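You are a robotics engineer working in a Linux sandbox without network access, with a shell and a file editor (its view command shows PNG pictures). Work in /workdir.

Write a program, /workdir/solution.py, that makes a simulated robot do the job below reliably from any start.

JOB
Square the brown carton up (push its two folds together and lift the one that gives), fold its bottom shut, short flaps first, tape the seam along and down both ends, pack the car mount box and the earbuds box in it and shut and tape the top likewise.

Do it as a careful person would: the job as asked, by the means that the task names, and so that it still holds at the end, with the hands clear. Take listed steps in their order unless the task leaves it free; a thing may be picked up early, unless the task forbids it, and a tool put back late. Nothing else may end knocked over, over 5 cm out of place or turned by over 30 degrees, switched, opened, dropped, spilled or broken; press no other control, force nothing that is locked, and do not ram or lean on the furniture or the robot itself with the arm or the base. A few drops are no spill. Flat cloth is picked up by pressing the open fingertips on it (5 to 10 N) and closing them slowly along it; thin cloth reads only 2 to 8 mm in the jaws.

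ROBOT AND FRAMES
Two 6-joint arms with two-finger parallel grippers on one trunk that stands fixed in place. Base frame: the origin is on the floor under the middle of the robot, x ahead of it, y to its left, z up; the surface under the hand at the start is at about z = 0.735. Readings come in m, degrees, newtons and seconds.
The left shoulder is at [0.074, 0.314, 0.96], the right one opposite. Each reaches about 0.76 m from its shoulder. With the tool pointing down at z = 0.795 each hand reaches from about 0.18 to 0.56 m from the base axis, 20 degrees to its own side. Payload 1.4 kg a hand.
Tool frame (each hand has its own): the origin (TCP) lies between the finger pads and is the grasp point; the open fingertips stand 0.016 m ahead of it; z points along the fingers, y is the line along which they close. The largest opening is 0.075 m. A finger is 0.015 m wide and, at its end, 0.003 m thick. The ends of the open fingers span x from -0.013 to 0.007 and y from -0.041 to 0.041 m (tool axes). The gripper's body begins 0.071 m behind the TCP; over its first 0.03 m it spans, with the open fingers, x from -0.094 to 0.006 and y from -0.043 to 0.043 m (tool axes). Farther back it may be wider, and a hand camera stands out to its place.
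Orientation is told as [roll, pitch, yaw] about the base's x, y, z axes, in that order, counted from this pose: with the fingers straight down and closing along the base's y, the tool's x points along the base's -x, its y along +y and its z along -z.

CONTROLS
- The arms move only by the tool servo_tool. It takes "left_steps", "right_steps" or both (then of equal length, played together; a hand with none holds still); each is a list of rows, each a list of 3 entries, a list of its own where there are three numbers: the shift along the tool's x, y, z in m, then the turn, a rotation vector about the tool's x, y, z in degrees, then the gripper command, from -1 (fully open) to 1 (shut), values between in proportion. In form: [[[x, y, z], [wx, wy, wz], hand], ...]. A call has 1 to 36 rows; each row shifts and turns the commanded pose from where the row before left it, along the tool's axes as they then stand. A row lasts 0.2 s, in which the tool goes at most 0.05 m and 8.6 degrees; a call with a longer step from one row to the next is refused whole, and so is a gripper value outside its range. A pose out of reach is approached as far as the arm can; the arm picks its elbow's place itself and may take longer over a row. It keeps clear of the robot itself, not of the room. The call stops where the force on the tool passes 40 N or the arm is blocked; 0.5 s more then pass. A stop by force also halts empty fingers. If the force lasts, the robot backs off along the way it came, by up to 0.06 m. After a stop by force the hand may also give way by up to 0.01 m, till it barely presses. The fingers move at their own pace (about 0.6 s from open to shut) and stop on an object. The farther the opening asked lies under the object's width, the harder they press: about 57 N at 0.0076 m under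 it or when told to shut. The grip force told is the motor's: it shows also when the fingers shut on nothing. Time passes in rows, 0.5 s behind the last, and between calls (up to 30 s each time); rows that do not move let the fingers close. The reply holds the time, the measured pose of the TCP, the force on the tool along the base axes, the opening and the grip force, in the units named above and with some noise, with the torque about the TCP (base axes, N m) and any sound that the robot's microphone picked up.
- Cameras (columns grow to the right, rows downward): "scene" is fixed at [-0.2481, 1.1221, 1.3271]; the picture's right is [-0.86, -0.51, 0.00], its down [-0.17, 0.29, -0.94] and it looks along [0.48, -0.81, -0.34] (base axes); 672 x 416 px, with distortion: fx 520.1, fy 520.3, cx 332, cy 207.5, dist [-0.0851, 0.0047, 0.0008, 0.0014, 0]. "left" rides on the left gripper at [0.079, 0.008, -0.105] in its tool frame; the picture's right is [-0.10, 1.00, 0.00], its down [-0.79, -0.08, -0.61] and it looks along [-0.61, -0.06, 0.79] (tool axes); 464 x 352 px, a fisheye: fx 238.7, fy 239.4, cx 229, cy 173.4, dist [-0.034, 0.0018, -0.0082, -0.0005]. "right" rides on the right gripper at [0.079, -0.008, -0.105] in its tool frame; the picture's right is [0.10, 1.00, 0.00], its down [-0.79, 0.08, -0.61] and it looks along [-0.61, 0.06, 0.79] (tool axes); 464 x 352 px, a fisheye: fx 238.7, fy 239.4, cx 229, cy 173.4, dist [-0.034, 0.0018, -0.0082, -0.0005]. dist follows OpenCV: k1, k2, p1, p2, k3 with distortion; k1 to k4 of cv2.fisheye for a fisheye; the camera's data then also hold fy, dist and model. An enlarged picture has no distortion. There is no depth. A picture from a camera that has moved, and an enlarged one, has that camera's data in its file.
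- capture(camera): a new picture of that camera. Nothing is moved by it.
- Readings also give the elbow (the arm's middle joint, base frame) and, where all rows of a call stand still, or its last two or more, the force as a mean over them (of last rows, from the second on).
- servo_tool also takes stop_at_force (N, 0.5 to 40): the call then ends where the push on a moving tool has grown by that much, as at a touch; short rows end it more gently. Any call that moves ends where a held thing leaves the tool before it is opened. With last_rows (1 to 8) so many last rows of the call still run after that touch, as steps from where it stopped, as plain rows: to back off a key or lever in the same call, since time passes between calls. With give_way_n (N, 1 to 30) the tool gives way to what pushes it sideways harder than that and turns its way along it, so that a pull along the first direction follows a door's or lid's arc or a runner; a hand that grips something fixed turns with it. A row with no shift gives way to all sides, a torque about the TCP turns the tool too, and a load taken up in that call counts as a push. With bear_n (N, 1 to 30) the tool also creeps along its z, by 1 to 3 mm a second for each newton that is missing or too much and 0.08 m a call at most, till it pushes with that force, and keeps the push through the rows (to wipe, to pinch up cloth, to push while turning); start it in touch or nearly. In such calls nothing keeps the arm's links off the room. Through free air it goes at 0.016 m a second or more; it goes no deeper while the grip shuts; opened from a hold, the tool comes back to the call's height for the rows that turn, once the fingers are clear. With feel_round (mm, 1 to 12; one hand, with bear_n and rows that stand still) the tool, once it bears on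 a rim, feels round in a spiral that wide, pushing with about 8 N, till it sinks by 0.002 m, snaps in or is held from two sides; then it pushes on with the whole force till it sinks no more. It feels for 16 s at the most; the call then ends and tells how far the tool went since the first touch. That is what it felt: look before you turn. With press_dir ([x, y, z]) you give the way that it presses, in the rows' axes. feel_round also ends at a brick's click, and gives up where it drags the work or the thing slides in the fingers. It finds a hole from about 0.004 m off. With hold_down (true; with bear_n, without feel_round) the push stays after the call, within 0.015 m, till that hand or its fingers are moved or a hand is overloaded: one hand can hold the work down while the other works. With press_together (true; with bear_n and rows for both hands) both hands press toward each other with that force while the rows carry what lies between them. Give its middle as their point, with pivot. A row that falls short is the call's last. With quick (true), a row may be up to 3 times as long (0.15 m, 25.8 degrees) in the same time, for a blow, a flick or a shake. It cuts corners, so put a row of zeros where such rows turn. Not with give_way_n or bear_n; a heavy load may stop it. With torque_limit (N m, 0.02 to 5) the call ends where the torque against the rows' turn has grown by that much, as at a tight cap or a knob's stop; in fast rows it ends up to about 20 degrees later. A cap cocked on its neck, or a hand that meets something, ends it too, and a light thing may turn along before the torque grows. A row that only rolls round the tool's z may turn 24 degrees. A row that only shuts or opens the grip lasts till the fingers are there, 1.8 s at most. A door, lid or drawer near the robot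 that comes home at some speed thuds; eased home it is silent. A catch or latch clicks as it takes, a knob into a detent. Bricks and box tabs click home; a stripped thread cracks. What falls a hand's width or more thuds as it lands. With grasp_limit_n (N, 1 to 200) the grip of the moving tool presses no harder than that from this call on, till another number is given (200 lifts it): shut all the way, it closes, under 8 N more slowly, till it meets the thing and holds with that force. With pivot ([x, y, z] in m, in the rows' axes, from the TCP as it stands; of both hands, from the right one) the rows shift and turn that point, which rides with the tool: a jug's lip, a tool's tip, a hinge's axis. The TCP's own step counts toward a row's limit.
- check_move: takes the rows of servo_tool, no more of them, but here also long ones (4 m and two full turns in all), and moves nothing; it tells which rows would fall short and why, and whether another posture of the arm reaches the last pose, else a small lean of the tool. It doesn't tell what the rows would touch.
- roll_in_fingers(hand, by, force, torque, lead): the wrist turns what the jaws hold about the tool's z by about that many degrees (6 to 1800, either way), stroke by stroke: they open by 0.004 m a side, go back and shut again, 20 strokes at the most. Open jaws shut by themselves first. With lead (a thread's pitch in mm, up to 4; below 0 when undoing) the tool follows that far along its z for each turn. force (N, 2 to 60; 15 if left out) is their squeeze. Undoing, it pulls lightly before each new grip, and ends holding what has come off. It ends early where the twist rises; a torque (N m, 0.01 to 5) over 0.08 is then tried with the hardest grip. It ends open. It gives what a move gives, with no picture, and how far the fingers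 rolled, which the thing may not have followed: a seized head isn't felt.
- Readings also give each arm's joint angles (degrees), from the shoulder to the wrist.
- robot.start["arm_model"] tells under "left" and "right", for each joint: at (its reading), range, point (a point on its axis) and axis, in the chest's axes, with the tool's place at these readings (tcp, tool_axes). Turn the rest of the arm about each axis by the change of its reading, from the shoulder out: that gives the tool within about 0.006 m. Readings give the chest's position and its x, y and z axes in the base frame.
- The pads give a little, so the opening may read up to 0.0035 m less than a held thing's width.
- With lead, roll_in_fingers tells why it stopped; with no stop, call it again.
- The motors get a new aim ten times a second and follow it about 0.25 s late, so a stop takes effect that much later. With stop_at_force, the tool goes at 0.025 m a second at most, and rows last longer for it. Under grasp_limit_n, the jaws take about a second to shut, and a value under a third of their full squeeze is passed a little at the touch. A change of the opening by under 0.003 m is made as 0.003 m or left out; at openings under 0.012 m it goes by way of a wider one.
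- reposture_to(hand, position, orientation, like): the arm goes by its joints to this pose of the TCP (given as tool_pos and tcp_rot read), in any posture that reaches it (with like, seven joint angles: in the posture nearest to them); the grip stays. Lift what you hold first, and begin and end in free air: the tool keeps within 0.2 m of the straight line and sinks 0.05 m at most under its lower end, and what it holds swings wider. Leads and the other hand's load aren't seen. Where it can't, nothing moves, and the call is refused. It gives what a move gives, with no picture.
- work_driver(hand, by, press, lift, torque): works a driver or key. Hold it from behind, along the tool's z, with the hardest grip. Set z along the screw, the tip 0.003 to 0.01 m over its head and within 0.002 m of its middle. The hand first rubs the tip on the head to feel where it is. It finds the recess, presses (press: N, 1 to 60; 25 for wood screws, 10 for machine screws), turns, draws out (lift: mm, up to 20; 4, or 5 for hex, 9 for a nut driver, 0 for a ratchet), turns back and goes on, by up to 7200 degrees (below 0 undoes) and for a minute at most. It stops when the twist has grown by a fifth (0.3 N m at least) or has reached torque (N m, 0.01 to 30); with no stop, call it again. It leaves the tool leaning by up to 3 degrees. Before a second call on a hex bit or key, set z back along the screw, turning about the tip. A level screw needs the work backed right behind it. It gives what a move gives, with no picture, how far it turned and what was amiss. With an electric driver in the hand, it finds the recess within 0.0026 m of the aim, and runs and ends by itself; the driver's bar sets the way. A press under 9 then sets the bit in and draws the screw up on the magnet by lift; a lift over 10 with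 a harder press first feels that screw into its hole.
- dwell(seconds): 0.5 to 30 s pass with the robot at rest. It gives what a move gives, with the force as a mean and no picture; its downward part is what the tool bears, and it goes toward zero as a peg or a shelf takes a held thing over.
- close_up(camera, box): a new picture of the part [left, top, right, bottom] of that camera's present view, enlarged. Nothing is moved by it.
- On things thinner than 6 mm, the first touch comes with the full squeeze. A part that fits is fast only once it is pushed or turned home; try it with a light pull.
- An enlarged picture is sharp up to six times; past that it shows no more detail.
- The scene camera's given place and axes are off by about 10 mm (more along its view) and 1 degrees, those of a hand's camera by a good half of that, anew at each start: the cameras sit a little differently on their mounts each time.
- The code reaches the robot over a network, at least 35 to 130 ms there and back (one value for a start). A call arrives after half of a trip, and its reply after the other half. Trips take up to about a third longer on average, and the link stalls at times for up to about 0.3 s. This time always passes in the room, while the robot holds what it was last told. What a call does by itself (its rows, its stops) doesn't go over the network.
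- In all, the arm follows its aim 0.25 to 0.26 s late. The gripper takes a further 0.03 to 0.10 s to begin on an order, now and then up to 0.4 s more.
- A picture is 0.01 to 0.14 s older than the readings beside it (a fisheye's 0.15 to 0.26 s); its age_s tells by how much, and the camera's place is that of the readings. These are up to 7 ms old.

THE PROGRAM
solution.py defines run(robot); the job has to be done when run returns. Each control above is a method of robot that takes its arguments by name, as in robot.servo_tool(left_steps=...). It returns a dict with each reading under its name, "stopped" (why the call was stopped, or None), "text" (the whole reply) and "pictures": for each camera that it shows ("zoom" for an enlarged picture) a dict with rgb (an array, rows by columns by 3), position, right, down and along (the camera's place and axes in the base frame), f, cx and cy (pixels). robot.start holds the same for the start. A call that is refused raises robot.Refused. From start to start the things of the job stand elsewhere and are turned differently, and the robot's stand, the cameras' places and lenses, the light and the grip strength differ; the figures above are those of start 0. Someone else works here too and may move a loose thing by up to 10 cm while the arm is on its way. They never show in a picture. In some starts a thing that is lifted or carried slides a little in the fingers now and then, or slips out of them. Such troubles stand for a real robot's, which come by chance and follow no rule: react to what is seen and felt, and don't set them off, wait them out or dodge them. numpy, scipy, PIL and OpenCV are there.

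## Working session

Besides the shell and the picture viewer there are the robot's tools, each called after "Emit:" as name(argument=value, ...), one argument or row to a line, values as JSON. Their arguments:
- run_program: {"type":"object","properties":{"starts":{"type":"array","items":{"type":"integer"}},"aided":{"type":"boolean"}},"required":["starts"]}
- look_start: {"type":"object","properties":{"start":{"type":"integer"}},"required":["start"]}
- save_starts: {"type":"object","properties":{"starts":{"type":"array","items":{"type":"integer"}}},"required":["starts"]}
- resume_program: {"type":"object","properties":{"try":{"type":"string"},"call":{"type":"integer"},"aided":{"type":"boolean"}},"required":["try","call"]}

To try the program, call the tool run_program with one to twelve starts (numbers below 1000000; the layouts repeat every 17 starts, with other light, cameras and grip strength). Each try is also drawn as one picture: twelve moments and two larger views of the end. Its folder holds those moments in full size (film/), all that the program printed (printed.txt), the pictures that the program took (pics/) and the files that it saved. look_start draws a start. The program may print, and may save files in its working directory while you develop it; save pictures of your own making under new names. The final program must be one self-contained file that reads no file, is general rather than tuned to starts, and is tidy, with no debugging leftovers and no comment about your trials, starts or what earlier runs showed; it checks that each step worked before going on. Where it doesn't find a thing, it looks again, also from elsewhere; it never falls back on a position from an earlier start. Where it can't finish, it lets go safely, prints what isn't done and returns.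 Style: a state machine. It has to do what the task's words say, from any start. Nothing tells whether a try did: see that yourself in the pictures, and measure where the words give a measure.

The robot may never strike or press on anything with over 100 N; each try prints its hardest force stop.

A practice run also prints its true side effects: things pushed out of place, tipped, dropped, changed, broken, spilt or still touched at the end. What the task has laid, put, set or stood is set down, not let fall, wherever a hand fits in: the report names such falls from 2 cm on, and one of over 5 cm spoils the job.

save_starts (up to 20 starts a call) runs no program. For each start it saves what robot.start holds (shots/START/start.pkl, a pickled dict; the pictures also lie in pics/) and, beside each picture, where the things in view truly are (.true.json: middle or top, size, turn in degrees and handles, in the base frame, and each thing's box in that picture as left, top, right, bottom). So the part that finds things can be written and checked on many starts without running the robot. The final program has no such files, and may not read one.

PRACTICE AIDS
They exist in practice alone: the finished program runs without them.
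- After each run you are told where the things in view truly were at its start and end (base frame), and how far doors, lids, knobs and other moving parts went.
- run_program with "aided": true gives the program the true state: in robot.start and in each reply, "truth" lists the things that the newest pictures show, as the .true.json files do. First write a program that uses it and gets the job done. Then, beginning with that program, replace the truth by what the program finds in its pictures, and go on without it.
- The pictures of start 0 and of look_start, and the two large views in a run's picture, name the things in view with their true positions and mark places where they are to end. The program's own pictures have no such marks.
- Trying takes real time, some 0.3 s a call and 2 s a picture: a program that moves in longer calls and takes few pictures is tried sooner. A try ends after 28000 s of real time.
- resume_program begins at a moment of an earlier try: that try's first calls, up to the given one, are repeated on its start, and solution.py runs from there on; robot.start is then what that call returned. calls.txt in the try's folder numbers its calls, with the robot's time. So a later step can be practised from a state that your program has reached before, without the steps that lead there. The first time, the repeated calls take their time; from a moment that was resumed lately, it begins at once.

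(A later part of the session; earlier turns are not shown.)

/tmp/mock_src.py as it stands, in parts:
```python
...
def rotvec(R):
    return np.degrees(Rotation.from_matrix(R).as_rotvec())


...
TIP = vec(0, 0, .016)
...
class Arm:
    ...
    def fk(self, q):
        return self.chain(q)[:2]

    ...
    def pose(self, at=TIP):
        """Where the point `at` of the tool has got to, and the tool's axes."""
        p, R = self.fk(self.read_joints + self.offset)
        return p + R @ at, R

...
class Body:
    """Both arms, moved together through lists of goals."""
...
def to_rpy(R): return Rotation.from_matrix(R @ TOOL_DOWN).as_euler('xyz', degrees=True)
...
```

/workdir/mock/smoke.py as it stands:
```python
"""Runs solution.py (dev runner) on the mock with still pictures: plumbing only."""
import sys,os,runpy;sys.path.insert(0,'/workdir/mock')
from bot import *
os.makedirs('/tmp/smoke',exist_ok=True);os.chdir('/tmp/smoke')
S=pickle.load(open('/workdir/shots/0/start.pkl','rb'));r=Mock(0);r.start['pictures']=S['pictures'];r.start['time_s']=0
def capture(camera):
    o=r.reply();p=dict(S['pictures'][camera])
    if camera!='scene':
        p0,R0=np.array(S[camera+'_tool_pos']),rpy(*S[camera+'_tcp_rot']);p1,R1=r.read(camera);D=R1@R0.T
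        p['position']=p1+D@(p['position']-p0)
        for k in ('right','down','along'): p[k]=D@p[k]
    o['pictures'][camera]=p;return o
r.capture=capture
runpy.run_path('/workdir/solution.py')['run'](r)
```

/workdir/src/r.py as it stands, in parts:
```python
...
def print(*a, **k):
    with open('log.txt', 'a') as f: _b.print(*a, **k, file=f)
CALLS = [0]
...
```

```bash
cd /workdir && sed -n 250,362p p/40_job.py; cat p/dev.py; cat mk.sh; cat src/r.py
```

```text
    def place_flat(self):
        """Two fingertips press on the flat carton and slide it to where both hands reach it well."""
        for _ in range(7):
            flat = self.find_carton()
            step = vec(self.bench[0], self.bench[1] - .11, -90) - flat[:3]
            if (abs(step) < (.018, .02, 7)).all():
                return 'square'
            if abs(step[2]) > 20:       # its corners swing wide, and must stay clear of what is behind the board
                step[0] = min(step[0], self.board[0] + .025 - flat.x)
            step *= min(1, 45 / (abs(step[2]) + 1), .15 / norm(step[:2]))
            way = heading(90 - step[2] / 2)
            radius = 1 / max(abs(way @ flat.left) / .165, abs(way @ flat.away) / .1, 1 / .145)

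            def spot(arm, share):
                return flat.centre + vec(*step[:2], 0) * share + turn(UP * step[2] * share) @ way * radius * arm.side

            def finger(arm, share, force=0, drag=0):
                ahead = unit(spot(arm, share + .01) - spot(arm, share))
                return arm.pointing(spot(arm, share) + UP * .006, push=ahead * drag - UP * force)

            self.body.fly({arm: raised(finger(arm, 0), .06) for arm in self.arms})
            self.body.move({arm: [finger(arm, 0), finger(arm, 0, 5)] for arm in self.arms}, .1)
            self.body.move({arm: [finger(arm, share, 5, 2) for share in (0, .25, .5, .75, 1)] for arm in self.arms}, .07)
            self.body.insist({arm: finger(arm, 1, 5, 2) for arm in self.arms}, .04)
            self.body.move({arm: [finger(arm, 1, force) for force in (5, 3.5, 2, 1, 0)] + [raised(finger(arm, 1), .06)]
                            for arm in self.arms})
            self.carton = Carton(*(step + flat[:3]), *flat[3:])
        raise Trouble('the flat carton does not slide into place')

    # ------------------------------------------------------------ states: squaring up

    def square(self):
        """Pushes the two folds together and lifts the right one, then pushes the right wall upright."""
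        flat, left, right = self.carton, self.left, self.right
        u, yaw = flat.left, flat.yaw + 90

        def finger(arm, inward, height, roll):
            return Goal(level(flat.centre + u * arm.side * (.187 - inward)) + UP * (BOARD_TOP + height),
                        rpy(roll, 0, yaw), SHUT)

        self.body.fly({left: finger(left, -.025, .08, -35), right: finger(right, -.025, .08, 22)})
        self.body.move({left: [finger(left, -.025, h, -35) for h in (.02, -.01)],
                        right: [finger(right, -.025, h, 22) for h in (.02, -.01)]}, .1)
        self.body.move({left: [finger(left, d, -.01, -35) for d in (.015, .025)],
                        right: [finger(right, .02, -.008, 22), finger(right, .05, .035, 22)]}, .05)
        for k in range(1, 12):
            self.body.move({left: finger(left, .025 + .006 * k, -.01, -35),
                            right: finger(right, .05 + .015 * k, .035 + .008 * k, 22)}, .04)
            if norm(left.pose()[0] - right.pose()[0]) < .35:
                break
        else:
            raise Trouble('the carton does not open')
        stop = level(left.pose()[0]) + UP * (BOARD_TOP - .008)
        hinge = level(stop - u * .227) + UP * (BOARD_TOP + .002)

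        def wall(angle, force=0, off=.002):
            out = UP * -cos(angle) - u * sin(angle)
            return Goal(hinge + .13 * (UP * sin(angle) - u * cos(angle)) + out * off, rpy(30, -5, yaw), SHUT, -out * force)

        self.body.move({left: [Goal(stop - u * .005, rpy(roll, 0, yaw)) for roll in (-35, -47, -58)],
                        right: [wall(angle, 2.5) for angle in (85, 102, 120)]}, .075)
        self.body.wait(10)
        self.body.move({right: [wall(100), wall(80, off=.03)]}, .1)
        self.body.move({left: Goal(stop + u * .08 + UP * .14, rpy(-40, -10, yaw)),
                        right: raised(wall(75, off=.03), .11)})
        x, y, _ = hinge + u * .112
        self.carton = flat._replace(x=x, y=y, shear=75)
        return 'ease_creases'

    def ease_creases(self):
        """Leans the walls far over for a while, so that they spring back to square."""
        carton = self.find_carton(*[self.carton._replace(shear=shear) for shear in (80, 65, 50)])
        u, arm = carton.left, self.right
        floor = carton.centre - WIDTH / 2 * (UP * sin(carton.shear) - u * cos(carton.shear))

        def finger(angle, force, lift=0):
            p = floor - u * (.03 + WIDTH * cos(angle)) + UP * (WIDTH * sin(angle) + CARD + lift)
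            return Goal(p, rpy(15, -12, carton.yaw + 90), SHUT, -UP * force)

        self.body.fly({self.left: self.left.posture(REST), arm: finger(carton.shear, 0, .05)})
        self.body.move({arm: [finger(carton.shear, 0), finger(carton.shear, 4), finger(100, 4.5),
                              finger(117, 4.5), finger(137, 6)]}, .06)
        self.body.wait(15)
        self.body.move({arm: [finger(115, 1.5), finger(100, 0), finger(90, 0, .015)]}, .04)
        self.body.move({arm: finger(90, 0, .07)})
        x, y, _ = floor
        carton = self.find_carton(*[carton._replace(x=x, y=y, shear=shear) for shear in (90, 75, 55)])
        if carton.shear < 85:
            raise Trouble('the carton does not stay square')
        return 'tip_up'

    def tip_up(self):
        """Pinches the upper bottom flap and stands the carton on its top flaps."""
        carton, arm = self.carton, self.right
        foot = self.bench[0] - .075

        def pinch(tilt, edge, bend, lift, grip, swing=40):
            """`edge` is where the far flaps' lower edge stands."""
            axes = turn(UP * (carton.yaw + 90) * (1 - tilt / 90)) @ turn(Y * tilt)
            y = carton.y if tilt < 46 else self.bench[1] - .055
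            centre = vec(edge, y, BOARD_TOP + lift) + turn(Y * tilt) @ vec(-.127, 0, .078)
            way, normal = axes @ vec(-cos(bend), 0, -sin(bend)), axes @ vec(-sin(bend), 0, cos(bend))
            return Goal(centre + axes @ vec(-.051, 0, .0765) + way * .048,
                        frame(-way * cos(swing) + axes[:, 1] * sin(swing), y=-normal), grip, at=ZERO)

        edge = carton.x + .127
        hold = pinch(0, edge, -22, -.004, OPEN, 30)
        behind = hold._replace(p=hold.p - hold.R[:, 2] * .06)
        self.body.fly({self.left: self.left.posture(REST), arm: raised(behind, .05)})
        self.body.move({arm: raised(behind, -.02)})
        self.body.move({arm: [raised(hold, -.012), hold]}, .075)
        self.body.grip(arm, SHUT, 5)


# ---------------------------------------------------------------- DEV ONLY
import pickle, base64, time as _time
np.set_printoptions(precision=3, suppress=True, linewidth=220)
TRUTH = {}
def to_rpy(R): return Rotation.from_matrix(R @ TOOL_DOWN).as_euler('xyz', degrees=True)
_note = Body.note
def _dev_note(self, reply):
    _note(self, reply); self.last = reply
    if 'truth' in reply:
        self.fresh = {t['name'].replace('brown carton ', ''): t for t in reply['truth'] or []}; TRUTH.update(self.fresh)
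    if reply.get('heard'): print('HEARD', self.time, reply['heard'])
    if reply.get('stopped'): print('STOPPED', self.time, reply['stopped'])
    odd = [l for l in reply['text'].split('\n') if l and not l.startswith(('left_', 'right_', 'time_s', 'chest', 'heard', 'left joints allow', 'right joints allow', 'truth', 'stops so far', 'stopped'))]
    if odd and 'pictures' not in reply or odd and not reply['pictures']: print('TEXT', self.time, odd)
    return reply
Body.note = _dev_note
_joints = Arm.joints
_warned = set()
def _dev_joints(self, goal):
    q, m = self.ik(goal.p - goal.R @ goal.at, goal.R)
    key = (self.name, *np.round(goal.p / .04))
    if m < 2 and key not in _warned: _warned.add(key); print('!! reach', self.name, goal.p, to_rpy(goal.R).round(), q.round(), round(m, 1))
    return q
Arm.joints = _dev_joints
def _plain(v):
    if isinstance(v, Arm): return ('@arm', v.name)
    if isinstance(v, (Carton, Held)): return ('@' + type(v).__name__, [_plain(x) for x in v])
    if isinstance(v, dict): return ('@dict', [(_plain(k), _plain(x)) for k, x in v.items()])
    if type(v) in (list, tuple): return type(v)(_plain(x) for x in v)
    return v
def _rich(v, job):
    if type(v) is tuple and len(v) == 2 and isinstance(v[0], str) and v[0][:1] == '@':
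        if v[0] == '@arm': return getattr(job, v[1])
        if v[0] == '@dict': return {_rich(k, job): _rich(x, job) for k, x in v[1]}
        return globals()[v[0][1:]](*[_rich(x, job) for x in v[1]])
    if type(v) in (list, tuple): return type(v)(_rich(x, job) for x in v)
    return v
def _parts(job): return dict(job=job, eyes=job.eyes, left=job.left, right=job.right)
def dump_job(job):
    skip = ('body', 'eyes', 'left', 'right', 'arms', 'views')
    return {n: _plain({k: v for k, v in o.__dict__.items() if k not in skip and not callable(v)}) for n, o in _parts(job).items()}
def load_job(job, D):
    for n, o in _parts(job).items(): o.__dict__.update(_rich(D[n], job))
def cap(b, c='scene'): return b.note(b.robot.capture(camera=c))['pictures'][c]
def pin_project(cam, P):
    P = np.atleast_2d(P) - cam['position']
    x, y, z = P @ cam['right'], P @ cam['down'], P @ cam['along']
    d = cam.get('dist'); fy = cam.get('fy', cam['f'])
    if d is None: a, b = x/z, y/z
    elif cam['model'] == 'fisheye':
        r = np.hypot(x, y) + 1e-12; t = np.arctan2(r, z); t2 = t*t
        k = t*(1+t2*(d[0]+t2*(d[1]+t2*(d[2]+t2*d[3]))))/r; a, b = x*k, y*k
    else:
        x, y = x/z, y/z; r2 = x*x+y*y; k = 1+r2*(d[0]+r2*(d[1]+r2*d[4]))
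        a = x*k+2*d[2]*x*y+d[3]*(r2+2*x*x); b = y*k+d[2]*(r2+2*y*y)+2*d[3]*x*y
    return np.stack([cam['cx']+cam['f']*a, cam['cy']+fy*b], -1)
def zoom_at(b, cam, P, half=60):
    c = cap(b, cam); u, v = pin_project(c, P)[0]; H, W = c['rgb'].shape[:2]
    u = np.clip(u, half, W-half); v = np.clip(v, half, H-half)
    return b.note(b.robot.close_up(camera=cam, box=[int(x) for x in (u-half, v-half, u+half, v+half)]))
def true_carton(b):
    """centre, axes (x left->right, y toward top, z front->back), wall angle, flaps"""
    if type(b.robot).__name__ == 'Mock':
        p, R = b.robot.body('carton'); a = b.robot.d.joint('right wall').qpos[0]
        return p + R @ vec(0.075*np.cos(a), 0, 0.075*np.sin(a)), R, np.degrees(a), {}
    if 'brown carton' not in b.fresh or sum('wall' in k or 'flap' in k for k in b.fresh) < 3: cap(b)
    T = b.fresh
    if 'brown carton' not in T: return None
    a = next((T[k]['now'] if k != 'back wall' else 180-T[k]['now'] for k in ('right wall','left wall','back wall') if k in T), 90)
    d = 0.0765*vec(cos(a), 0, sin(a))
    mid = {'front': -d, 'back': d, 'left': vec(-.112,0,0), 'right': vec(.112,0,0)}
    M, P = [mid['front']], [T['brown carton']['centre']]
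    for w, c in mid.items():
        if w+' wall' in T: M.append(c); P.append(T[w+' wall']['centre'])
        for e, sg in (('top', 1), ('bottom', -1)):
            if f'{w} {e} flap' in T: M.append(c + vec(0, sg*(.051 if w in ('front','back') else .047), 0)); P.append(T[f'{w} {e} flap']['pivot'])
    M, P = np.array(M), np.array(P)
    R = Rotation.align_vectors(P-P.mean(0), M-M.mean(0))[0].as_matrix()
    ab = lambda n: ''.join(w[0] for w in n.split()[:2]) if not n.startswith('back') else 'k'+n.split()[1][0]
    return P.mean(0) - R @ M.mean(0), R, a, {ab(n): round(t['now']) for n, t in sorted(T.items()) if 'flap' in n and abs(t['now']) > .9}
def st(b, tag=''):
    c, R, a, f = true_carton(b)
    print(tag, 't=%.0f' % b.time, 'c', c, 'x', R[:,0].round(2), 'top', R[:,1].round(2), 'wall %.0f' % a, f)
    return c, R, a
def show(b, tag, *arms):
    for a in arms or b.arms:
        p, R = a.pose(); p1, R1 = a.fk(a.q)
        print(tag, 't=%.1f' % b.time, a.name[0], 'tip', p, 'rpy', to_rpy(R).round(), 'err', ((p - p1 - R1 @ TIP)*1000).round(), 'F', a.force, 'o', a.opening, 'q', a.read_joints.round())
#!/bin/bash
# [HALT=0] [X=src/eN.py] mk.sh STOP [run prefix:call ...]   (STOP: state name, "name,2" or none)
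cd /workdir; cat p/[0-9]*.py p/dev.py > solution.py
python3 - "$@" >> solution.py <<'P'
import sys,glob,pickle,base64,os,zlib
st=sys.argv[1]; print('STOP =',repr((st.split(',')[0],int(st.split(',')[1])) if ',' in st else st)); print('HALT =',os.environ.get('HALT','1'))
L=[]
for a in sys.argv[2:]:
    r,c=a.split(':'); S=[s for f in glob.glob(f'/workdir/runs/{r}*/states.pkl') for s in pickle.load(open(f,'rb')) if s['call']==int(c)]
    assert S,a; L+=S[-1:]; print(a,S[-1]['state'],S[-1]['time'],file=sys.stderr)
print('import zlib; STATES = pickle.loads(zlib.decompress(base64.b64decode(%r)))'%base64.b64encode(zlib.compress(pickle.dumps(L))))
P
cat $X src/r.py >> solution.py; python3 -m py_compile solution.py


# ---- dev runner
import builtins as _b
def print(*a, **k):
    with open('log.txt', 'a') as f: _b.print(*a, **k, file=f)
CALLS = [0]
_note2 = Body.note
def _count(self, reply):
    CALLS[0] += 1
    return _note2(self, reply)
Body.note = _count
AIDED = [False]
SHOTS = []
_take = Eyes.take
def _dev_take(self, arm):
    v = _take(self, arm)
    SHOTS.append(dict(call=CALLS[0], lens={k: x for k, x in v.lens.items() if k != 'rgb'}, png=cv2.imencode('.png', v.lens['rgb'])[1], arm=arm.name,
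                      joints={a.name: q for a, q in v.joints.items()}, openings={a.name: o for a, o in v.openings.items()}, truth=self.body.last.get('truth')))
    v.call = CALLS[0]
    return v
Eyes.take = _dev_take
def fmt(c): return '(%.3f %.3f yaw %.0f sh %.0f %s %s)' % (*c[:4], 'UP' if c.standing else 'ly', c.near)
def truth_line(b):
    if not AIDED[0]: return ''
    try: c, R, a, f = true_carton(b)
    except Exception: return 'no truth'
    return 'TRUE %s yaw %.0f top %s wall %.0f %s' % (c, atan2(R[1, 0], R[0, 0]), R[:, 1].round(2), a, f)
_match = Job.match
def _dev_match(self, stances):
    t = _time.process_time(); q, c = _match(self, stances)
    print('  see #%d q=%.2f' % (self.views[-1].call, q), fmt(c), '%.1fs' % (_time.process_time() - t), truth_line(self.body))
    return q, c
Job.match = _dev_match
_spot = Job.spot
def _dev_spot(self, name, views, guess, spans):
    p = _spot(self, name, views, guess, spans); T = TRUTH.get(name) or next((t for k, t in TRUTH.items() if 'gun' in k and name == GUN), None)
    print('  spot #%d' % views[-1].call, name, p, T and (T.get('handles') and T['handles'][0] or T['centre'], T.get('yaw')))
    return p
Job.spot = _dev_spot
def run(robot):
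    s0 = robot.start; AIDED[0] = 'truth' in s0
    found = [s for s in STATES if abs(s['time'] - s0['time_s']) < .06 and np.allclose(s['left'], s0['left_tool_pos'], atol=.002)] if s0['time_s'] > 0 else []
    if found:
        S = found[-1]; job = Job.__new__(Job); job.body = Body(robot); job.eyes = Eyes.__new__(Eyes); job.eyes.body = job.body
        job.left, job.right = job.arms = job.body.arms; load_job(job, S['job']); job.body.note(s0); state = S['state']; CALLS[0] = S['call']; TRUTH.update(S.get('truth', {}))
        for k, v in globals().get('DEFAULTS', {}).items(): job.__dict__.setdefault(k, v)
    else:
        assert s0['time_s'] == 0
        job, state = Job(robot), 'survey'; job.body.note(s0); CALLS[0] = 0
    b, saved, counts = job.body, [], {}
    def entered(name):
        saved.append(dict(time=b.time, left=b.last['left_tool_pos'] if 'left_tool_pos' in b.last else b.left.read_pose[0], call=CALLS[0], state=name, job=dump_job(job), truth=dict(TRUTH)))
        pickle.dump(saved, open('states.pkl', 'wb')); pickle.dump(SHOTS, open('shots.pkl', 'wb'))
        print('== %s t=%.0f call %d' % (name, b.time, CALLS[0]))
    class Enough(BaseException): pass
    def wrapped(name):
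        f = getattr(job, name)
        def g():
            entered(name); counts[name] = counts.get(name, 0) + 1
            if (name, counts[name]) == STOP or name == STOP: raise Enough
            try: return f()
            except Trouble as t:
                print('TROUBLE t=%.0f call %d' % (b.time, CALLS[0]), t)
                if HALT: raise Enough
                raise
        return g
    if 'experiment' in globals(): 
        try: experiment(job)
        finally: entered(state)
        return
    for name in STATE_NAMES: setattr(job, name, wrapped(name))
    try: job.run(state); entered('end')
    except Enough: pass
    finally: pickle.dump(SHOTS, open('shots.pkl', 'wb'))
STATE_NAMES = [n for n in 'survey make_room place_flat square ease_creases tip_up fold_short_flaps fold_long_flaps turn_gun tape spin turn_over pack return_gun'.split() + globals().get('MORE_STATES', []) if hasattr(Job, n)]
```

```bash
cd /workdir && cat p/20_see.py p/30_eyes.py
```

```text
# ---------------------------------------------------------------- models of things

BOARD_TOP = .741
LENGTH, WIDTH, HEIGHT, FLAP, CARD = .22, .15, .101, .076, .0036
BOXES = {'car mount box': ('purple', vec(.105, .055, .048)),
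         'earbuds box': ('yellow', vec(.075, .054, .032))}

# A thing is a list of blocks; `axes` holds a block's axes as columns, `half` its half sizes.
Block = namedtuple('Block', 'centre axes half colour')

# Shares of red and of blue in each colour, in light in which the board is grey.
COLOURS = {'card': (.418, .243), 'purple': (.384, .358), 'yellow': (.477, .16), 'red': (.592, .188),
           'tape': (.505, .161), 'white': (.35, .315), 'board': (1 / 3, 1 / 3), 'table': (1 / 3, 1 / 3)}


def board_blocks(x, y, yaw):
    return [Block(vec(x, y, BOARD_TOP - .003), turn(UP * yaw), vec(.23, .49, .003), 'board')]


def carton_blocks(centre, axes, shear=90.0, near=(0, 0, 0, 0), far=(0, 0, 0, 0)):
    """Walls and flaps. The axes run along the long walls, from the far opening to the near one,
    and across; near and far are the flaps' folds at the two openings, a long flap first."""
    along, mouth, across = axes.T
    side = WIDTH * (along * cos(shear) + across * sin(shear))
    corners = [centre + along * LENGTH * a + side * b for a, b in ((-.5, -.5), (.5, -.5), (.5, .5), (-.5, .5))]
    blocks = []
    for k in range(4):
        a, b = corners[k], corners[(k + 1) % 4]
        run, half = unit(b - a), norm(b - a) / 2
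        out = cross(mouth, run)
        middle, hinge = (a + b + out * CARD) / 2, HEIGHT / 2 - .004 * (k % 2)
        blocks.append(Block(middle, np.stack([run, mouth, out], 1), vec(half, hinge, CARD / 2), 'card'))
        for end, fold in ((mouth, near[k]), (-mouth, far[k])):
            way = end * cos(fold) - out * sin(fold)
            blocks.append(Block(middle + end * hinge + way * FLAP / 2, np.stack([run, way, cross(run, way)], 1),
                                vec(half - .003, FLAP / 2, CARD / 2), 'card'))
    return blocks


def flat_blocks(x, y, yaw):
    return carton_blocks(vec(x, y, BOARD_TOP + .0062), turn(UP * yaw), 2.0)


def box_blocks(name, x, y, yaw, foot=BOARD_TOP):
    """A box and the pale band at one end of its top."""
    (colour, size), axes = BOXES[name], turn(UP * yaw)
    return [Block(vec(x, y, foot + size[2] / 2), axes, size / 2, colour),
            Block(vec(x, y, foot + size[2]) + axes[:, 0] * size[0] * .438, axes, size * (.063, .502, .004), 'white')]


def disc_blocks(centre, axes, radius, half, colour):
    size = vec(radius * .99, radius * .265, half)
    return [Block(centre, axes @ turn(UP * angle), size, colour) for angle in range(0, 180, 30)]


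def gun_blocks(handle, axes):
    """The axes run from the handle to the nose, toward the roll, and up when the gun lies."""
    roll = handle + axes @ vec(.1205, .024, 0)
    return ([Block(handle, axes, vec(.0635, .0125, .015), 'red')] + disc_blocks(roll, axes, .0525, .024, 'tape')
            + disc_blocks(roll + axes[:, 2] * .024, axes, .037, .001, 'red'))


def stacked(blocks):
    return [np.array(part) for part in list(zip(*blocks))[:3]]


def first_hit(blocks, eye, rays):
    """For each ray the block that it meets first (-1: none), that block's face and the distance."""
    centres, axes, halves = stacked(blocks)
    start = np.einsum('bi,bij->bj', eye - centres, axes)
    ways = np.einsum('ni,bij->nbj', rays, axes) + 1e-12
    one, two = (-halves - start) / ways, (halves - start) / ways
    entries = np.minimum(one, two)
    entry = entries.max(2)
    entry[(entry > np.maximum(one, two).min(2)) | (entry < 0)] = np.inf
    rows, block = np.arange(len(rays)), entry.argmin(1)
    face, depth = entries[rows, block].argmax(1), entry[rows, block]
    return np.where(np.isfinite(depth), block, -1), axes[block, :, face], depth


def edge_points(blocks, spacing):
    """Points on the blocks' edges: the block, the place in its half sizes and the edge's axis."""
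    owners, places, runs = [], [], []
    for index, block in enumerate(blocks):
        for axis in range(3):
            count = int(2 * block.half[axis] / (spacing * (2 if block.colour == 'board' else 1)))
            for signs in itertools.product((-1, 1), repeat=2) if count > 1 else ():
                place = np.tile(np.insert(vec(*signs), axis, 0), (count, 1))
                place[:, axis] = (np.arange(count) + .5) / count * 2 - 1
                places.append(place)
                owners += [index] * count
                runs += [axis] * count
    return np.array(owners), np.concatenate(places), np.array(runs)


def placed(blocks, owners, places):
    centres, axes, halves = stacked(blocks)
    return centres[owners] + np.einsum('nij,nj->ni', axes[owners], places * halves[owners])


# ---------------------------------------------------------------- pictures

class View:
    """A fisheye picture and its camera: `eye`, `axes` (right, down, along) and the lens's `zoom`."""

    def __init__(self, picture):
        self.lens = picture
        self.eye, self.zoom = np.array(picture['position']), 1.0
        self.axes = frame(picture['along'], x=np.array(picture['right']))
        self.rgb = cv2.GaussianBlur(picture['rgb'].astype(np.float32), (0, 0), .7) + 4
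        self.uncover()
        self.balance(np.ones(3))

    def uncover(self):
        rows, columns = np.indices(self.rgb.shape[:2])
        self.hidden = np.uint8(np.hypot(columns - self.lens['cx'], rows - self.lens['cy']) > self.lens['f'])

    def balance(self, grey):
        rgb = self.rgb / (grey / grey.mean()).astype(np.float32)
        total = rgb.sum(2)
        self.features = np.dstack([rgb[..., 0] / total, rgb[..., 2] / total, np.log(total)])

    def project(self, points, pose=None):
        eye, axes, zoom = pose or (self.eye, self.axes, self.zoom)
        x, y, z = ((np.atleast_2d(points) - eye) @ axes).T
        radius = np.hypot(x, y) + 1e-12
        angle = np.minimum(np.arctan2(radius, z), 1.3)
        scale = zoom * angle * np.polyval([*self.lens['dist'][::-1], 1], angle ** 2) / radius
        return np.stack([self.lens['cx'] + self.lens['f'] * x * scale,
                         self.lens['cy'] + self.lens['fy'] * y * scale], 1)

    def hide(self, points, margin=4):
        """Marks the outline of a part of the robot as not to be trusted."""
        points = points[(points - self.eye) @ self.axes[:, 2] > .01]
        if len(points) > 2:
            hull = cv2.convexHull(self.project(points).round().astype(np.int32))
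            cv2.fillConvexPoly(self.hidden, hull, 1)
            cv2.polylines(self.hidden, [hull], True, 1, 2 * margin)

    def sample(self, pixels):
        """The features at these pixels, and whether they can be trusted."""
        x, y = np.float32(pixels[..., 0]), np.float32(pixels[..., 1])
        hidden = cv2.remap(self.hidden, x, y, cv2.INTER_NEAREST, borderValue=1)
        return cv2.remap(self.features, x, y, cv2.INTER_LINEAR, borderMode=cv2.BORDER_REPLICATE), hidden == 0

    def look_at(self, points):
        """As sample, for an array of rows of points in space."""
        flat = points.reshape(-1, 3)
        pixels = np.where(((flat - self.eye) @ self.axes[:, 2])[:, None] > 0, self.project(flat), -9)
        return self.sample(pixels.reshape(*points.shape[:2], 2))

    def edges(self, blocks, reach, spacing=.008, inner=True):
        """Looks up to `reach` pixels across each visible edge of the blocks for it in the picture."""
        owners, places, runs = edge_points(blocks, spacing)
        points = placed(blocks, owners, places)
        rays = points - self.eye
        depth = np.linalg.norm(rays, axis=1)
        aside = np.cross(rays, stacked(blocks)[1][owners, :, runs])
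        aside *= (.8 * depth / self.lens['f'] / (np.linalg.norm(aside, axis=1) + 1e-9))[:, None]
        a, face_a, depth_a = first_hit(blocks, self.eye, rays - aside)
        b, face_b, depth_b = first_hit(blocks, self.eye, rays + aside)
        names = np.array([block.colour for block in blocks] + ['table'])
        tints = np.array([COLOURS[name] for name in names])
        change = tints[b] - tints[a]
        contrast = np.linalg.norm(change, axis=1)
        rim = (names[a] == 'board') * 1.0 * (b < 0) - (names[b] == 'board') * 1.0 * (a < 0)
        crease = inner & (names[a] == 'card') & (names[b] == 'card') & (abs((face_a * face_b).sum(1)) < .8)
        own = ((a == owners) & (abs(depth_a - 1) < .03)) | ((b == owners) & (abs(depth_b - 1) < .03))
        front = np.minimum(depth_a, depth_b) > .97
        keep = own & front & ((contrast > .03) | (rim != 0) | crease) & (rays @ self.axes[:, 2] > .25 * depth)
        if not keep.any():
            return None
        weights = np.c_[change / (contrast[:, None] ** 2 + 1e-9), rim / .4 + crease / .5][keep]
        points, runs = points[keep], stacked(blocks)[1][owners, :, runs][keep]
        pixels = self.project(points)
        normals = (self.project(points + runs * 1e-3) - pixels) @ [[0, 1], [-1, 0]]
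        normals *= np.sign(((self.project(points + aside[keep]) - pixels) * normals).sum(1))[:, None]
        normals /= np.linalg.norm(normals, axis=1)[:, None] + 1e-12
        steps = np.arange(-reach - 2, reach + 3)
        features, trusted = self.sample(pixels[:, None] + normals[:, None] * steps[:, None])
        profile = np.einsum('nsk,nk->ns', features, weights)
        rise = profile[:, 3:] + profile[:, 2:-1] - profile[:, 1:-2] - profile[:, :-3]
        rise = np.where(crease[keep, None], abs(rise), rise) / 1.4
        rise *= trusted[:, 3:] & trusted[:, :-3]
        middle = steps[1:-2] + .5
        best = (np.minimum(rise, 1 + rise / 20) * (1 - .4 * (middle / (reach + 1)) ** 2))[:, 1:-1].argmax(1) + 1
        rows = np.arange(len(best))
        low, top, high = rise[rows, best - 1], rise[rows, best], rise[rows, best + 1]
        shift = middle[best] + np.clip((high - low) / (2 * np.maximum(2 * top - low - high, 1e-6)), -1, 1)
        seen = trusted[:, reach + 2]
        return Edges(owners[keep][seen], places[keep][seen], normals[seen],
                     (pixels + normals * shift[:, None])[seen], np.clip(top * 2.5 - .4, 0, 1)[seen], shift[seen])


Edges = namedtuple('Edges', 'owners places normals found strength shift')


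def linear(function, x, units):
    """A function's value at x, and its slopes per unit of each number."""
    value = function(x)
    return value, np.array([function(x + step) - value for step in np.diag(units / 100)]).T * 100


def fit(views, build, poses, guess, spread, reaches, start=None, extra=lambda x: [], **options):
    """The numbers x for which the blocks build(x), seen from poses(x), lie best on the views' edges.
    `spread` tells how far off each number of the guess may be; extra(x) are other misses, in their
    own spreads. Also gives the last edges found."""
    guess, spread = np.array(guess, float), np.array(spread, float)
    x = np.array(guess if start is None else start)
    for reach in reaches:
        blocks, found = build(x), []
        for view, pose in zip(views, poses(x)):
            view.eye, view.axes, view.zoom = pose
            found.append(view.edges(blocks, reach, **options))

        def misses(x):
            blocks = build(x)
            return np.concatenate([[]] + [
                ((view.project(placed(blocks, e.owners, e.places), pose) - e.found) * e.normals).sum(1)
                for view, pose, e in zip(views, poses(x), found) if e])

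        def doubts(x):
            return np.r_[(x - guess) / spread, extra(x)]

        strength = np.concatenate([[]] + [e.strength for e in found if e])
        (miss, slopes), (doubt, leanings) = linear(misses, x, spread), linear(doubts, x, spread)
        step = np.zeros(len(x))
        for scale in np.geomspace(max(reach / 1.5, .8), max(reach / 8, .6), 6):
            weight = strength / (1 + ((miss + slopes @ step) / scale) ** 2) ** 2 / max(reach, 3) ** 2
            step = -np.linalg.solve(slopes.T * weight @ slopes + leanings.T @ leanings,
                                    slopes.T * weight @ miss + leanings.T @ doubt)
        x += step * spread
    return x, found


def likeness(features, colours):
    width = np.clip(.7 * np.linalg.norm(np.array(colours) - 1 / 3, axis=-1), .03, .045)
    return np.exp(-((features[..., :2] - colours) ** 2).sum(-1) / width ** 2)


def moved(points, places):
    """The points for each of the places (x, y, yaw) of the thing that they belong to."""
    x, y, z = points.T
    c, s = cos(places[:, 2:]), sin(places[:, 2:])
    return np.stack([places[:, :1] + c * x - s * y, places[:, 1:2] + s * x + c * y, z + 0 * c], -1)


def grid(middle, spans, steps):
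    axes = [m + np.arange(-span, span + step / 2, step) for m, span, step in zip(middle, spans, steps)]
    return np.stack(np.meshgrid(*axes), -1).reshape(-1, len(axes))


def coloured(views, blocks, places):
    """How well the pictures show the blocks' colours with the thing at each of these places."""
    owners, spots, _ = edge_points(blocks, max(block.half.max() for block in blocks) / 3)
    points, tints = placed(blocks, owners, spots * .85), np.array([COLOURS[block.colour] for block in blocks])
    bare = (tints[first_hit(blocks, UP * 9, points - UP * 9)[0]] == tints[owners]).all(1)
    chosen = np.nonzero(bare)[0][np.linspace(0, bare.sum() - 1, 70).astype(int)]
    points, colours, scores = points[chosen], tints[owners[chosen]], []
    for some in np.array_split(places, len(places) // 5000 + 1):
        seen = [view.look_at(moved(points, some)) for view in views]
        scores.append(sum(((likeness(features, colours) - .3) * trusted).mean(1) for features, trusted in seen))
    return np.concatenate(scores) / len(views) / .7


def support(found, slack=2.5):
    """The share of the edges in view that the pictures show where they should be."""
    shown = np.concatenate([[]] + [(e.strength > .3) & (abs(e.shift) < slack) for e in found if e])
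    return shown.sum() / (len(shown) + 8)


# ---------------------------------------------------------------- the hand cameras

FINGER = vec((-.008, 0, .016), (.006, 0, .016), (-.008, .003, .016), (.006, .003, .016), (-.014, 0, .011),
             (-.088, 0, -.057), (.006, 0, -.07), (.006, .031, -.058), (-.088, .029, -.057), (-.04, .017, -.012))
TIP_MARKS = vec((.0037, -.0398, .015), (.0037, .0398, .015))   # the open tips as the camera sees them
PALM = vec(*itertools.product((-.096, -.05, .008), (-.07, 0, .07), (-.058, -.1)))
BALL = vec(*(unit(v) for v in itertools.product((-1, 0, 1), repeat=3) if any(v)))


class Eyes:
    """Takes pictures with the hand cameras and learns from them how the arms truly stand."""

    def __init__(self, body):
        self.body = body
        self.told, self.mount, self.grey = {}, {}, {}
        for arm in body.arms:
            view, (p, R) = View(body.robot.start['pictures'][arm.name]), arm.read_pose
            self.told[arm] = self.mount[arm] = R.T @ (view.eye - p), R.T @ view.axes, 1.0
            self.grey[arm] = np.ones(3)

    def take(self, arm):
        view = View(self.body.note(self.body.robot.capture(camera=arm.name))['pictures'][arm.name])
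        place, axes, _ = self.told[arm]
        tool = view.axes @ axes.T
        view.arm, view.joints = arm, {other: other.read_joints for other in self.body.arms}
        view.joints[arm] = arm.told_joints(view.eye - tool @ place, tool)
        view.openings = {other: other.opening for other in self.body.arms}
        return self.place(view)

    def place(self, view):
        """Gives a view the camera's true pose and colours, and hides the robot in it."""
        view.eye, view.axes, view.zoom = self.camera(
            view, view.arm.offset, view.arm.shift, self.mount[view.arm])
        view.balance(self.grey[view.arm])
        view.uncover()
        view.hidden[262:] = 1
        for arm, q in view.joints.items():
            p, R, joints, _ = arm.chain(q + arm.offset)
            for side in (-1, 1):
                view.hide(p + ((FINGER + Y * view.openings[arm] / 2) * vec(1, side, 1)) @ R.T)
            view.hide(p + PALM @ R.T)
            if arm is not view.arm:
                view.hide(p + np.r_[BALL * .03 + vec(.087, 0, -.116), BALL * .04 + vec(-.044, 0, -.12)] @ R.T)
                for a, b in zip(joints, [*joints[1:], p + R @ vec(-.044, 0, -.1)]):
                    view.hide(np.r_[a + BALL * .055, b + BALL * .055])
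        return view

    @staticmethod
    def camera(view, offset, shift, mount):
        p, R = view.arm.fk(view.joints[view.arm] + offset)
        return p - view.arm.shift + shift + R @ mount[0], R @ mount[1], mount[2]

    def learn_grey(self, views):
        """The colour that the board has in each camera."""
        points = grid((.45, -.2, BOARD_TOP), (.13, .36, 0), (.02, .02, 1))[None]
        for arm in self.body.arms:
            self.grey[arm] = np.ones(3)
            seen = [self.place(view).look_at(points) for view in views if view.arm is arm]
            red, blue = np.concatenate([features[trusted][:, :2] for features, trusted in seen]).T
            plain = red - blue < np.percentile(red - blue, 20) + .04
            red, blue = np.median(red[plain]), np.median(blue[plain])
            self.grey[arm] = vec(red, 1 - red - blue, blue)

    def find_tips(self, views):
        """The pixels of the two open fingertips, which stay dark while the rest changes."""
        light, tips = np.median([view.rgb.sum(2) for view in views], 0), []
        for x, y in views[0].project(TIP_MARKS, self.told[views[0].arm]).round().astype(int):
            patch = cv2.resize(light[y - 32:y + 32, x - 32:x + 32], None, fx=4, fy=4)
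            parts = ndimage.label(patch < (np.percentile(patch, 3) + np.median(patch)) / 2)[0]
            rows, columns = np.nonzero(parts == np.bincount(parts[-1], parts[-1] > 0).argmax())
            top = rows < rows.min() + 24
            tips.append(vec(columns[top].mean(), rows[top].mean()) / 4 - .375 + (x - 32, y - 32))
        return np.array(tips)

    def calibrate(self, views):
        """Fits the arms' errors and the places of carton and board to views of those two.
        Gives the two places and the share of their edges that the poorest views show."""
        own = {arm: [view for view in views if view.arm is arm] for arm in self.body.arms}
        tips = {arm: self.find_tips(own[arm]) for arm in own}
        self.learn_grey(views)
        views = [self.place(view) for view in views]
        places = grid((.44, -.15, -50), (.2, .26, 85), (.02, .02, 10))
        flat = places[coloured(views, flat_blocks(0, 0, 0), places).argmax()]

        def errors(x):
            return {arm: (e[:6], e[6:9], (eye + axes @ e[9:12], axes @ turn(e[12:15]), .992 + e[15]))
                    for (arm, (eye, axes, _)), e in zip(self.told.items(), x[:32].reshape(2, 16))}

        def tip_misses(x):
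            return np.ravel([own[arm][0].project(TIP_MARKS, mount) - tips[arm]
                             for arm, (_, _, mount) in errors(x).items()]) / .6

        def poses(x):
            known = errors(x)
            return [self.camera(view, *known[view.arm]) for view in views]

        def build(x):
            return flat_blocks(*x[32:35]) + (board_blocks(*x[35:]) if len(x) > 35 else [])

        def adopt(x):
            for arm, (offset, shift, mount) in errors(x).items():
                arm.calibrate(offset, shift)
                self.mount[arm] = mount
            for view in views:
                self.place(view)

        spread = np.r_[[.5, .5, .5, 3, 3, 3, .012, .012, .012, .004, .004, .008, .6, .6, .6, .007] * 2,
                       .1, .1, 20]
        guess = np.r_[np.zeros(32), flat]
        x = fit(views, build, poses, guess, spread, (34, 26, 20, 14, 10, 6, 4),
                extra=tip_misses, inner=False)[0]
        adopt(x)
        board = self.find_board(views)
        x, found = fit(views, build, poses, np.r_[guess, board], np.r_[spread, .1, .1, 20], (10, 7, 5, 3, 3),
                       start=np.r_[x, board], extra=tip_misses, inner=False)
        adopt(x)
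        quality = np.percentile([support([e]) for e in found], 20)
        return self.oriented(views, x[32:35]), x[35:], quality

    @staticmethod
    def find_board(views):
        """The board is darker than the table all round its rim."""
        along = np.linspace(-.9, .9, 12)
        rim = np.concatenate([np.roll(np.c_[along, 0 * along + side], k, 1) for side in (-1, 1) for k in (0, 1)])
        places, score = grid((.46, -.2, 0), (.15, .22, 2), (.008, .008, 2)), 0
        for view in views:
            (inner, seen), (outer, seen_too) = (
                view.look_at(moved(np.c_[rim * (vec(.23, .49) + out), 0 * rim[:, 0] + BOARD_TOP], places))
                for out in (-.009, .009))
            plain = likeness(inner, COLOURS['board']) * likeness(outer, COLOURS['table']) * seen * seen_too
            score += (np.clip(outer[..., 2] - inner[..., 2], -.1, .25) * plain).sum(1)
        return places[score.argmax()]

    @staticmethod
    def oriented(views, flat):
        """The flat carton's place with the yaw that puts its short upper wall where the slots say."""
        lines = grid((-.035, 0, BOARD_TOP + .011), (.012, .115, 0), (.002, .01, 1))
        lines = lines[abs(lines[:, 1]) > .06]
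        places, dark = np.array([flat, flat + vec(0, 0, 180)]), 0
        for view in views:
            features, trusted = view.look_at(moved(lines, places))
            light, seen = features[..., 2].reshape(2, -1, 13), trusted.reshape(2, -1, 13).all(2)
            dark += ((np.median(light, 2) - light.min(2)) * seen).sum(1)
        x, y, yaw = places[dark.argmax()]
        return vec(x, y, wrap(yaw + 90) - 90)

    @staticmethod
    def locate(views, build, guess, spread, spans):
        """Finds the thing build(x, y, yaw, ...) up to `spans` from the guess.
        Gives its numbers and the share of its edges that the views show."""
        guess, poses = np.array(guess, float), [(view.eye, view.axes, view.zoom) for view in views]
        places = grid(guess[:3], spans, (.01, .01, 10))
        score = coloured(views, build(0, 0, 0, *guess[3:]), places)
        results = []
        for _ in range(12):
            best = places[score.argmax()]
            near = max(1, .3 / min(norm(view.eye - vec(*best[:2], BOARD_TOP + .04)) for view in views))
            x, found = fit(views, lambda x: build(*x), lambda x: poses, np.r_[best, guess[3:]],
                           [.02, .02, 12, *spread], np.int32(vec(13, 9, 6, 4, 4) * near))
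            shown = coloured(views, build(0, 0, 0, *x[3:]), x[None, :3])[0]
            results.append((support(found, 2.5 * near) * (shown > 0), x))
            if results[-1][0] > .85:
                break
            score[(abs(places - best) < (.025, .025, 25)).all(1)] = -9
        quality, x = max(results, key=lambda result: result[0])
        return x, quality
```

```bash
cd /workdir; ls src mock; ls runs | tail -8
```

```text
mock:
bot.py
job.py
model.py
run.py
run2.py
smoke.py
snap

src:
c1.py
c2.py
c3.py
c4.py
c5.py
c6.py
c7.py
e1.py
e10.py
e11.py
e12.py
e13.py
e14.py
e15.py
e16.py
e17.py
e18.py
e19.py
e2.py
e20.py
e21.py
e22.py
e23.py
e24.py
e25.py
e26.py
e27.py
e28.py
e29.py
e3.py
e30.py
e31.py
e4.py
e5.py
e6.py
e7.py
e8.py
e9.py
fit2.py
fitk.py
lay.py
r.py
s10.py
s2.py
s3.py
s4.py
s5.py
s6.py
s7.py
s8.py
s9.py
search.py
t1.py
tape0.py
tape1.py
vt.py
x_lib.py
050_start0
050_start10
050_start3
050_start5
051_start0
051_start3
051_start5
051_start7
```

```bash
cd /workdir && cat >> src/r.py <<'E'
import sys as _sys
_play = Body.play
def _dev_play(self, plans, **o):
    f = _sys._getframe(1)
    while f.f_code.co_name in ('move', 'fly', 'grip', 'settle', 'insist', 'play', 'push_on'): f = f.f_back
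    try: return _play(self, plans, **o)
    finally:
        with open('trace.txt', 'a') as out:
            for a, plan in plans.items():
                at = getattr(a, 'dev_at', TIP); p, R = a.pose(at); p1, R1 = a.fk(plan[-1][0])
                _b.print('#%d t=%.0f %s:%d %s n=%d' % (CALLS[0], self.time, f.f_code.co_name, f.f_lineno, a.name[0], len(plan)), 'p', p, 'rpy', to_rpy(R).round(), 'err', ((p - p1 - R1 @ at) * 1000).round(),
                         'rot', rotvec(R @ R1.T).round(), 'F', a.force.round(), 'o %.3f' % a.opening, file=out)
Body.play = _dev_play
_move = Body.move
def _dev_move(self, routes, *a, **k):
    for arm, r in routes.items(): arm.dev_at = (r if isinstance(r, Goal) else r[-1]).at
    return _move(self, routes, *a, **k)
Body.move = _dev_move
E
sed -i "/print('folds', folds())/d" p/40_job.py
./mk.sh spin 051_start3:117 051_start7:98 && python3 mock/smoke.py 2>&1 | tail -3
```

```text
051_start3:117 fold_long_flaps 222.1
051_start7:98 fold_long_flaps 195.9
```

Emit:
resume_program(
  try="051_start3",
  call=117,
  aided=true,
)

```text
start 3: the program crashed; ended at 222 s after 0 calls; force stops 0; side effects: none; picture: runs/052_start3/film.png
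truly, at the start (base frame, m): brown carton middle [0.328, -0.148, 0.743], turned -90.0 degrees; car mount box middle [0.257, 0.044, 0.765], turned -131.0 degrees; brown carton inside top [0.284, -0.148, 0.819], turned -90.0 degrees; earbuds box middle [0.46, 0.151, 0.757], turned 121.0 degrees; brown carton back wall middle [0.329, -0.298, 0.752], turned to 178.0 degrees (shut 90.0, open 0.0); packing board middle [0.378, -0.223, 0.738], turned -90.0 degrees; brown carton back bottom flap middle [0.24, -0.298, 0.752], turned to 0.0 degrees (shut 90.0, open 0.0); brown carton back top flap middle [0.417, -0.297, 0.752], turned to 0.0 degrees (shut 90.0, open 0.0); brown carton left wall middle [0.328, -0.113, 0.749], turned to 2.0 degrees (shut 90.0, open 0.0); brown carton front bottom flap middle [0.24, -0.148, 0.743], turned to 0.0 degrees (shut 90.0, open 0.0); brown carton front top flap middle [0.417, -0.148, 0.743], turned to 0.0 degrees (shut 90.0, open 0.0); brown carton left bottom flap middle [0.243, -0.113, 0.749], turned to 0.0 degrees (shut 90.0, open 0.0); brown carton left top flap middle [0.413, -0.112, 0.749], turned to 0.0 degrees (shut 90.0, open 0.0); short pink lead middle [0.419, 0.588, 0.737]; narrow pink plug middle [0.502, 0.569, 0.739], turned -90.0 degrees; short blue lead middle [0.419, 0.673, 0.737]
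truly, at the end (base frame, m): brown carton middle [0.362, -0.061, 0.867], turned -86.0 degrees; car mount box middle [0.243, 0.14, 0.765], turned -30.0 degrees; brown carton inside top [0.438, -0.056, 0.912], turned -86.0 degrees; earbuds box middle [0.462, 0.219, 0.757], turned 86.0 degrees; brown carton front bottom flap middle [0.361, -0.061, 0.956], turned to -1.4 degrees (shut 90.0, open 0.0); brown carton right bottom flap middle [0.445, -0.132, 0.913], turned to 91.6 degrees (shut 90.0, open 0.0); brown carton back bottom flap middle [0.516, -0.057, 0.956], turned to -1.4 degrees (shut 90.0, open 0.0); brown carton left bottom flap middle [0.432, 0.015, 0.914], turned to 91.1 degrees (shut 90.0, open 0.0); brown carton right wall middle [0.446, -0.17, 0.867], turned to 87.6 degrees (shut 90.0, open 0.0); brown carton left wall middle [0.432, 0.053, 0.867], turned to 87.6 degrees (shut 90.0, open 0.0); brown carton back wall middle [0.515, -0.057, 0.867], turned to 92.4 degrees (shut 90.0, open 0.0); brown carton right top flap middle [0.446, -0.17, 0.783], turned to 0.0 degrees (shut 90.0, open 0.0); brown carton front top flap middle [0.363, -0.061, 0.779], turned to 1.6 degrees (shut 90.0, open 0.0); brown carton left top flap middle [0.432, 0.053, 0.783], turned to -0.0 degrees (shut 90.0, open 0.0); brown carton back top flap middle [0.514, -0.057, 0.779], turned to 1.6 degrees (shut 90.0, open 0.0); packing board middle [0.379, -0.222, 0.738], turned -90.0 degrees
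truly, parts that move: brown carton back wall turns from 90 (shut) to 0 (open) degrees: 178 at the start, 45 to 178 on the way, 92.4 at the end; brown carton back bottom flap turns from 90 (shut) to 0 (open) degrees: 0 at the start, -14.5 to 6.4 on the way, -1.4 at the end; brown carton back top flap turns from 90 (shut) to 0 (open) degrees: 0 at the start, 0 to 5.4 on the way, 1.6 at the end; brown carton left wall turns from 90 (shut) to 0 (open) degrees: 2 at the start, 2 to 135 on the way, 87.6 at the end; brown carton front bottom flap turns from 90 (shut) to 0 (open) degrees: 0 at the start, -3.5 to 0.3 on the way, -1.4 at the end; brown carton front top flap turns from 90 (shut) to 0 (open) degrees: 0 at the start, -2.5 to 8.6 on the way, 1.6 at the end; brown carton left bottom flap turns from 90 (shut) to 0 (open) degrees: 0 at the start, 0 to 150.6 on the way, 91.1 at the end; brown carton left top flap turns from 90 (shut) to 0 (open) degrees: 0 at the start, 0 to 0 on the way, -0 at the end
Traceback (most recent call last):
  File "solution.py", line 1591, in run
    assert s0['time_s'] == 0
           ^^^^^^^^^^^^^^^^^
AssertionError
```

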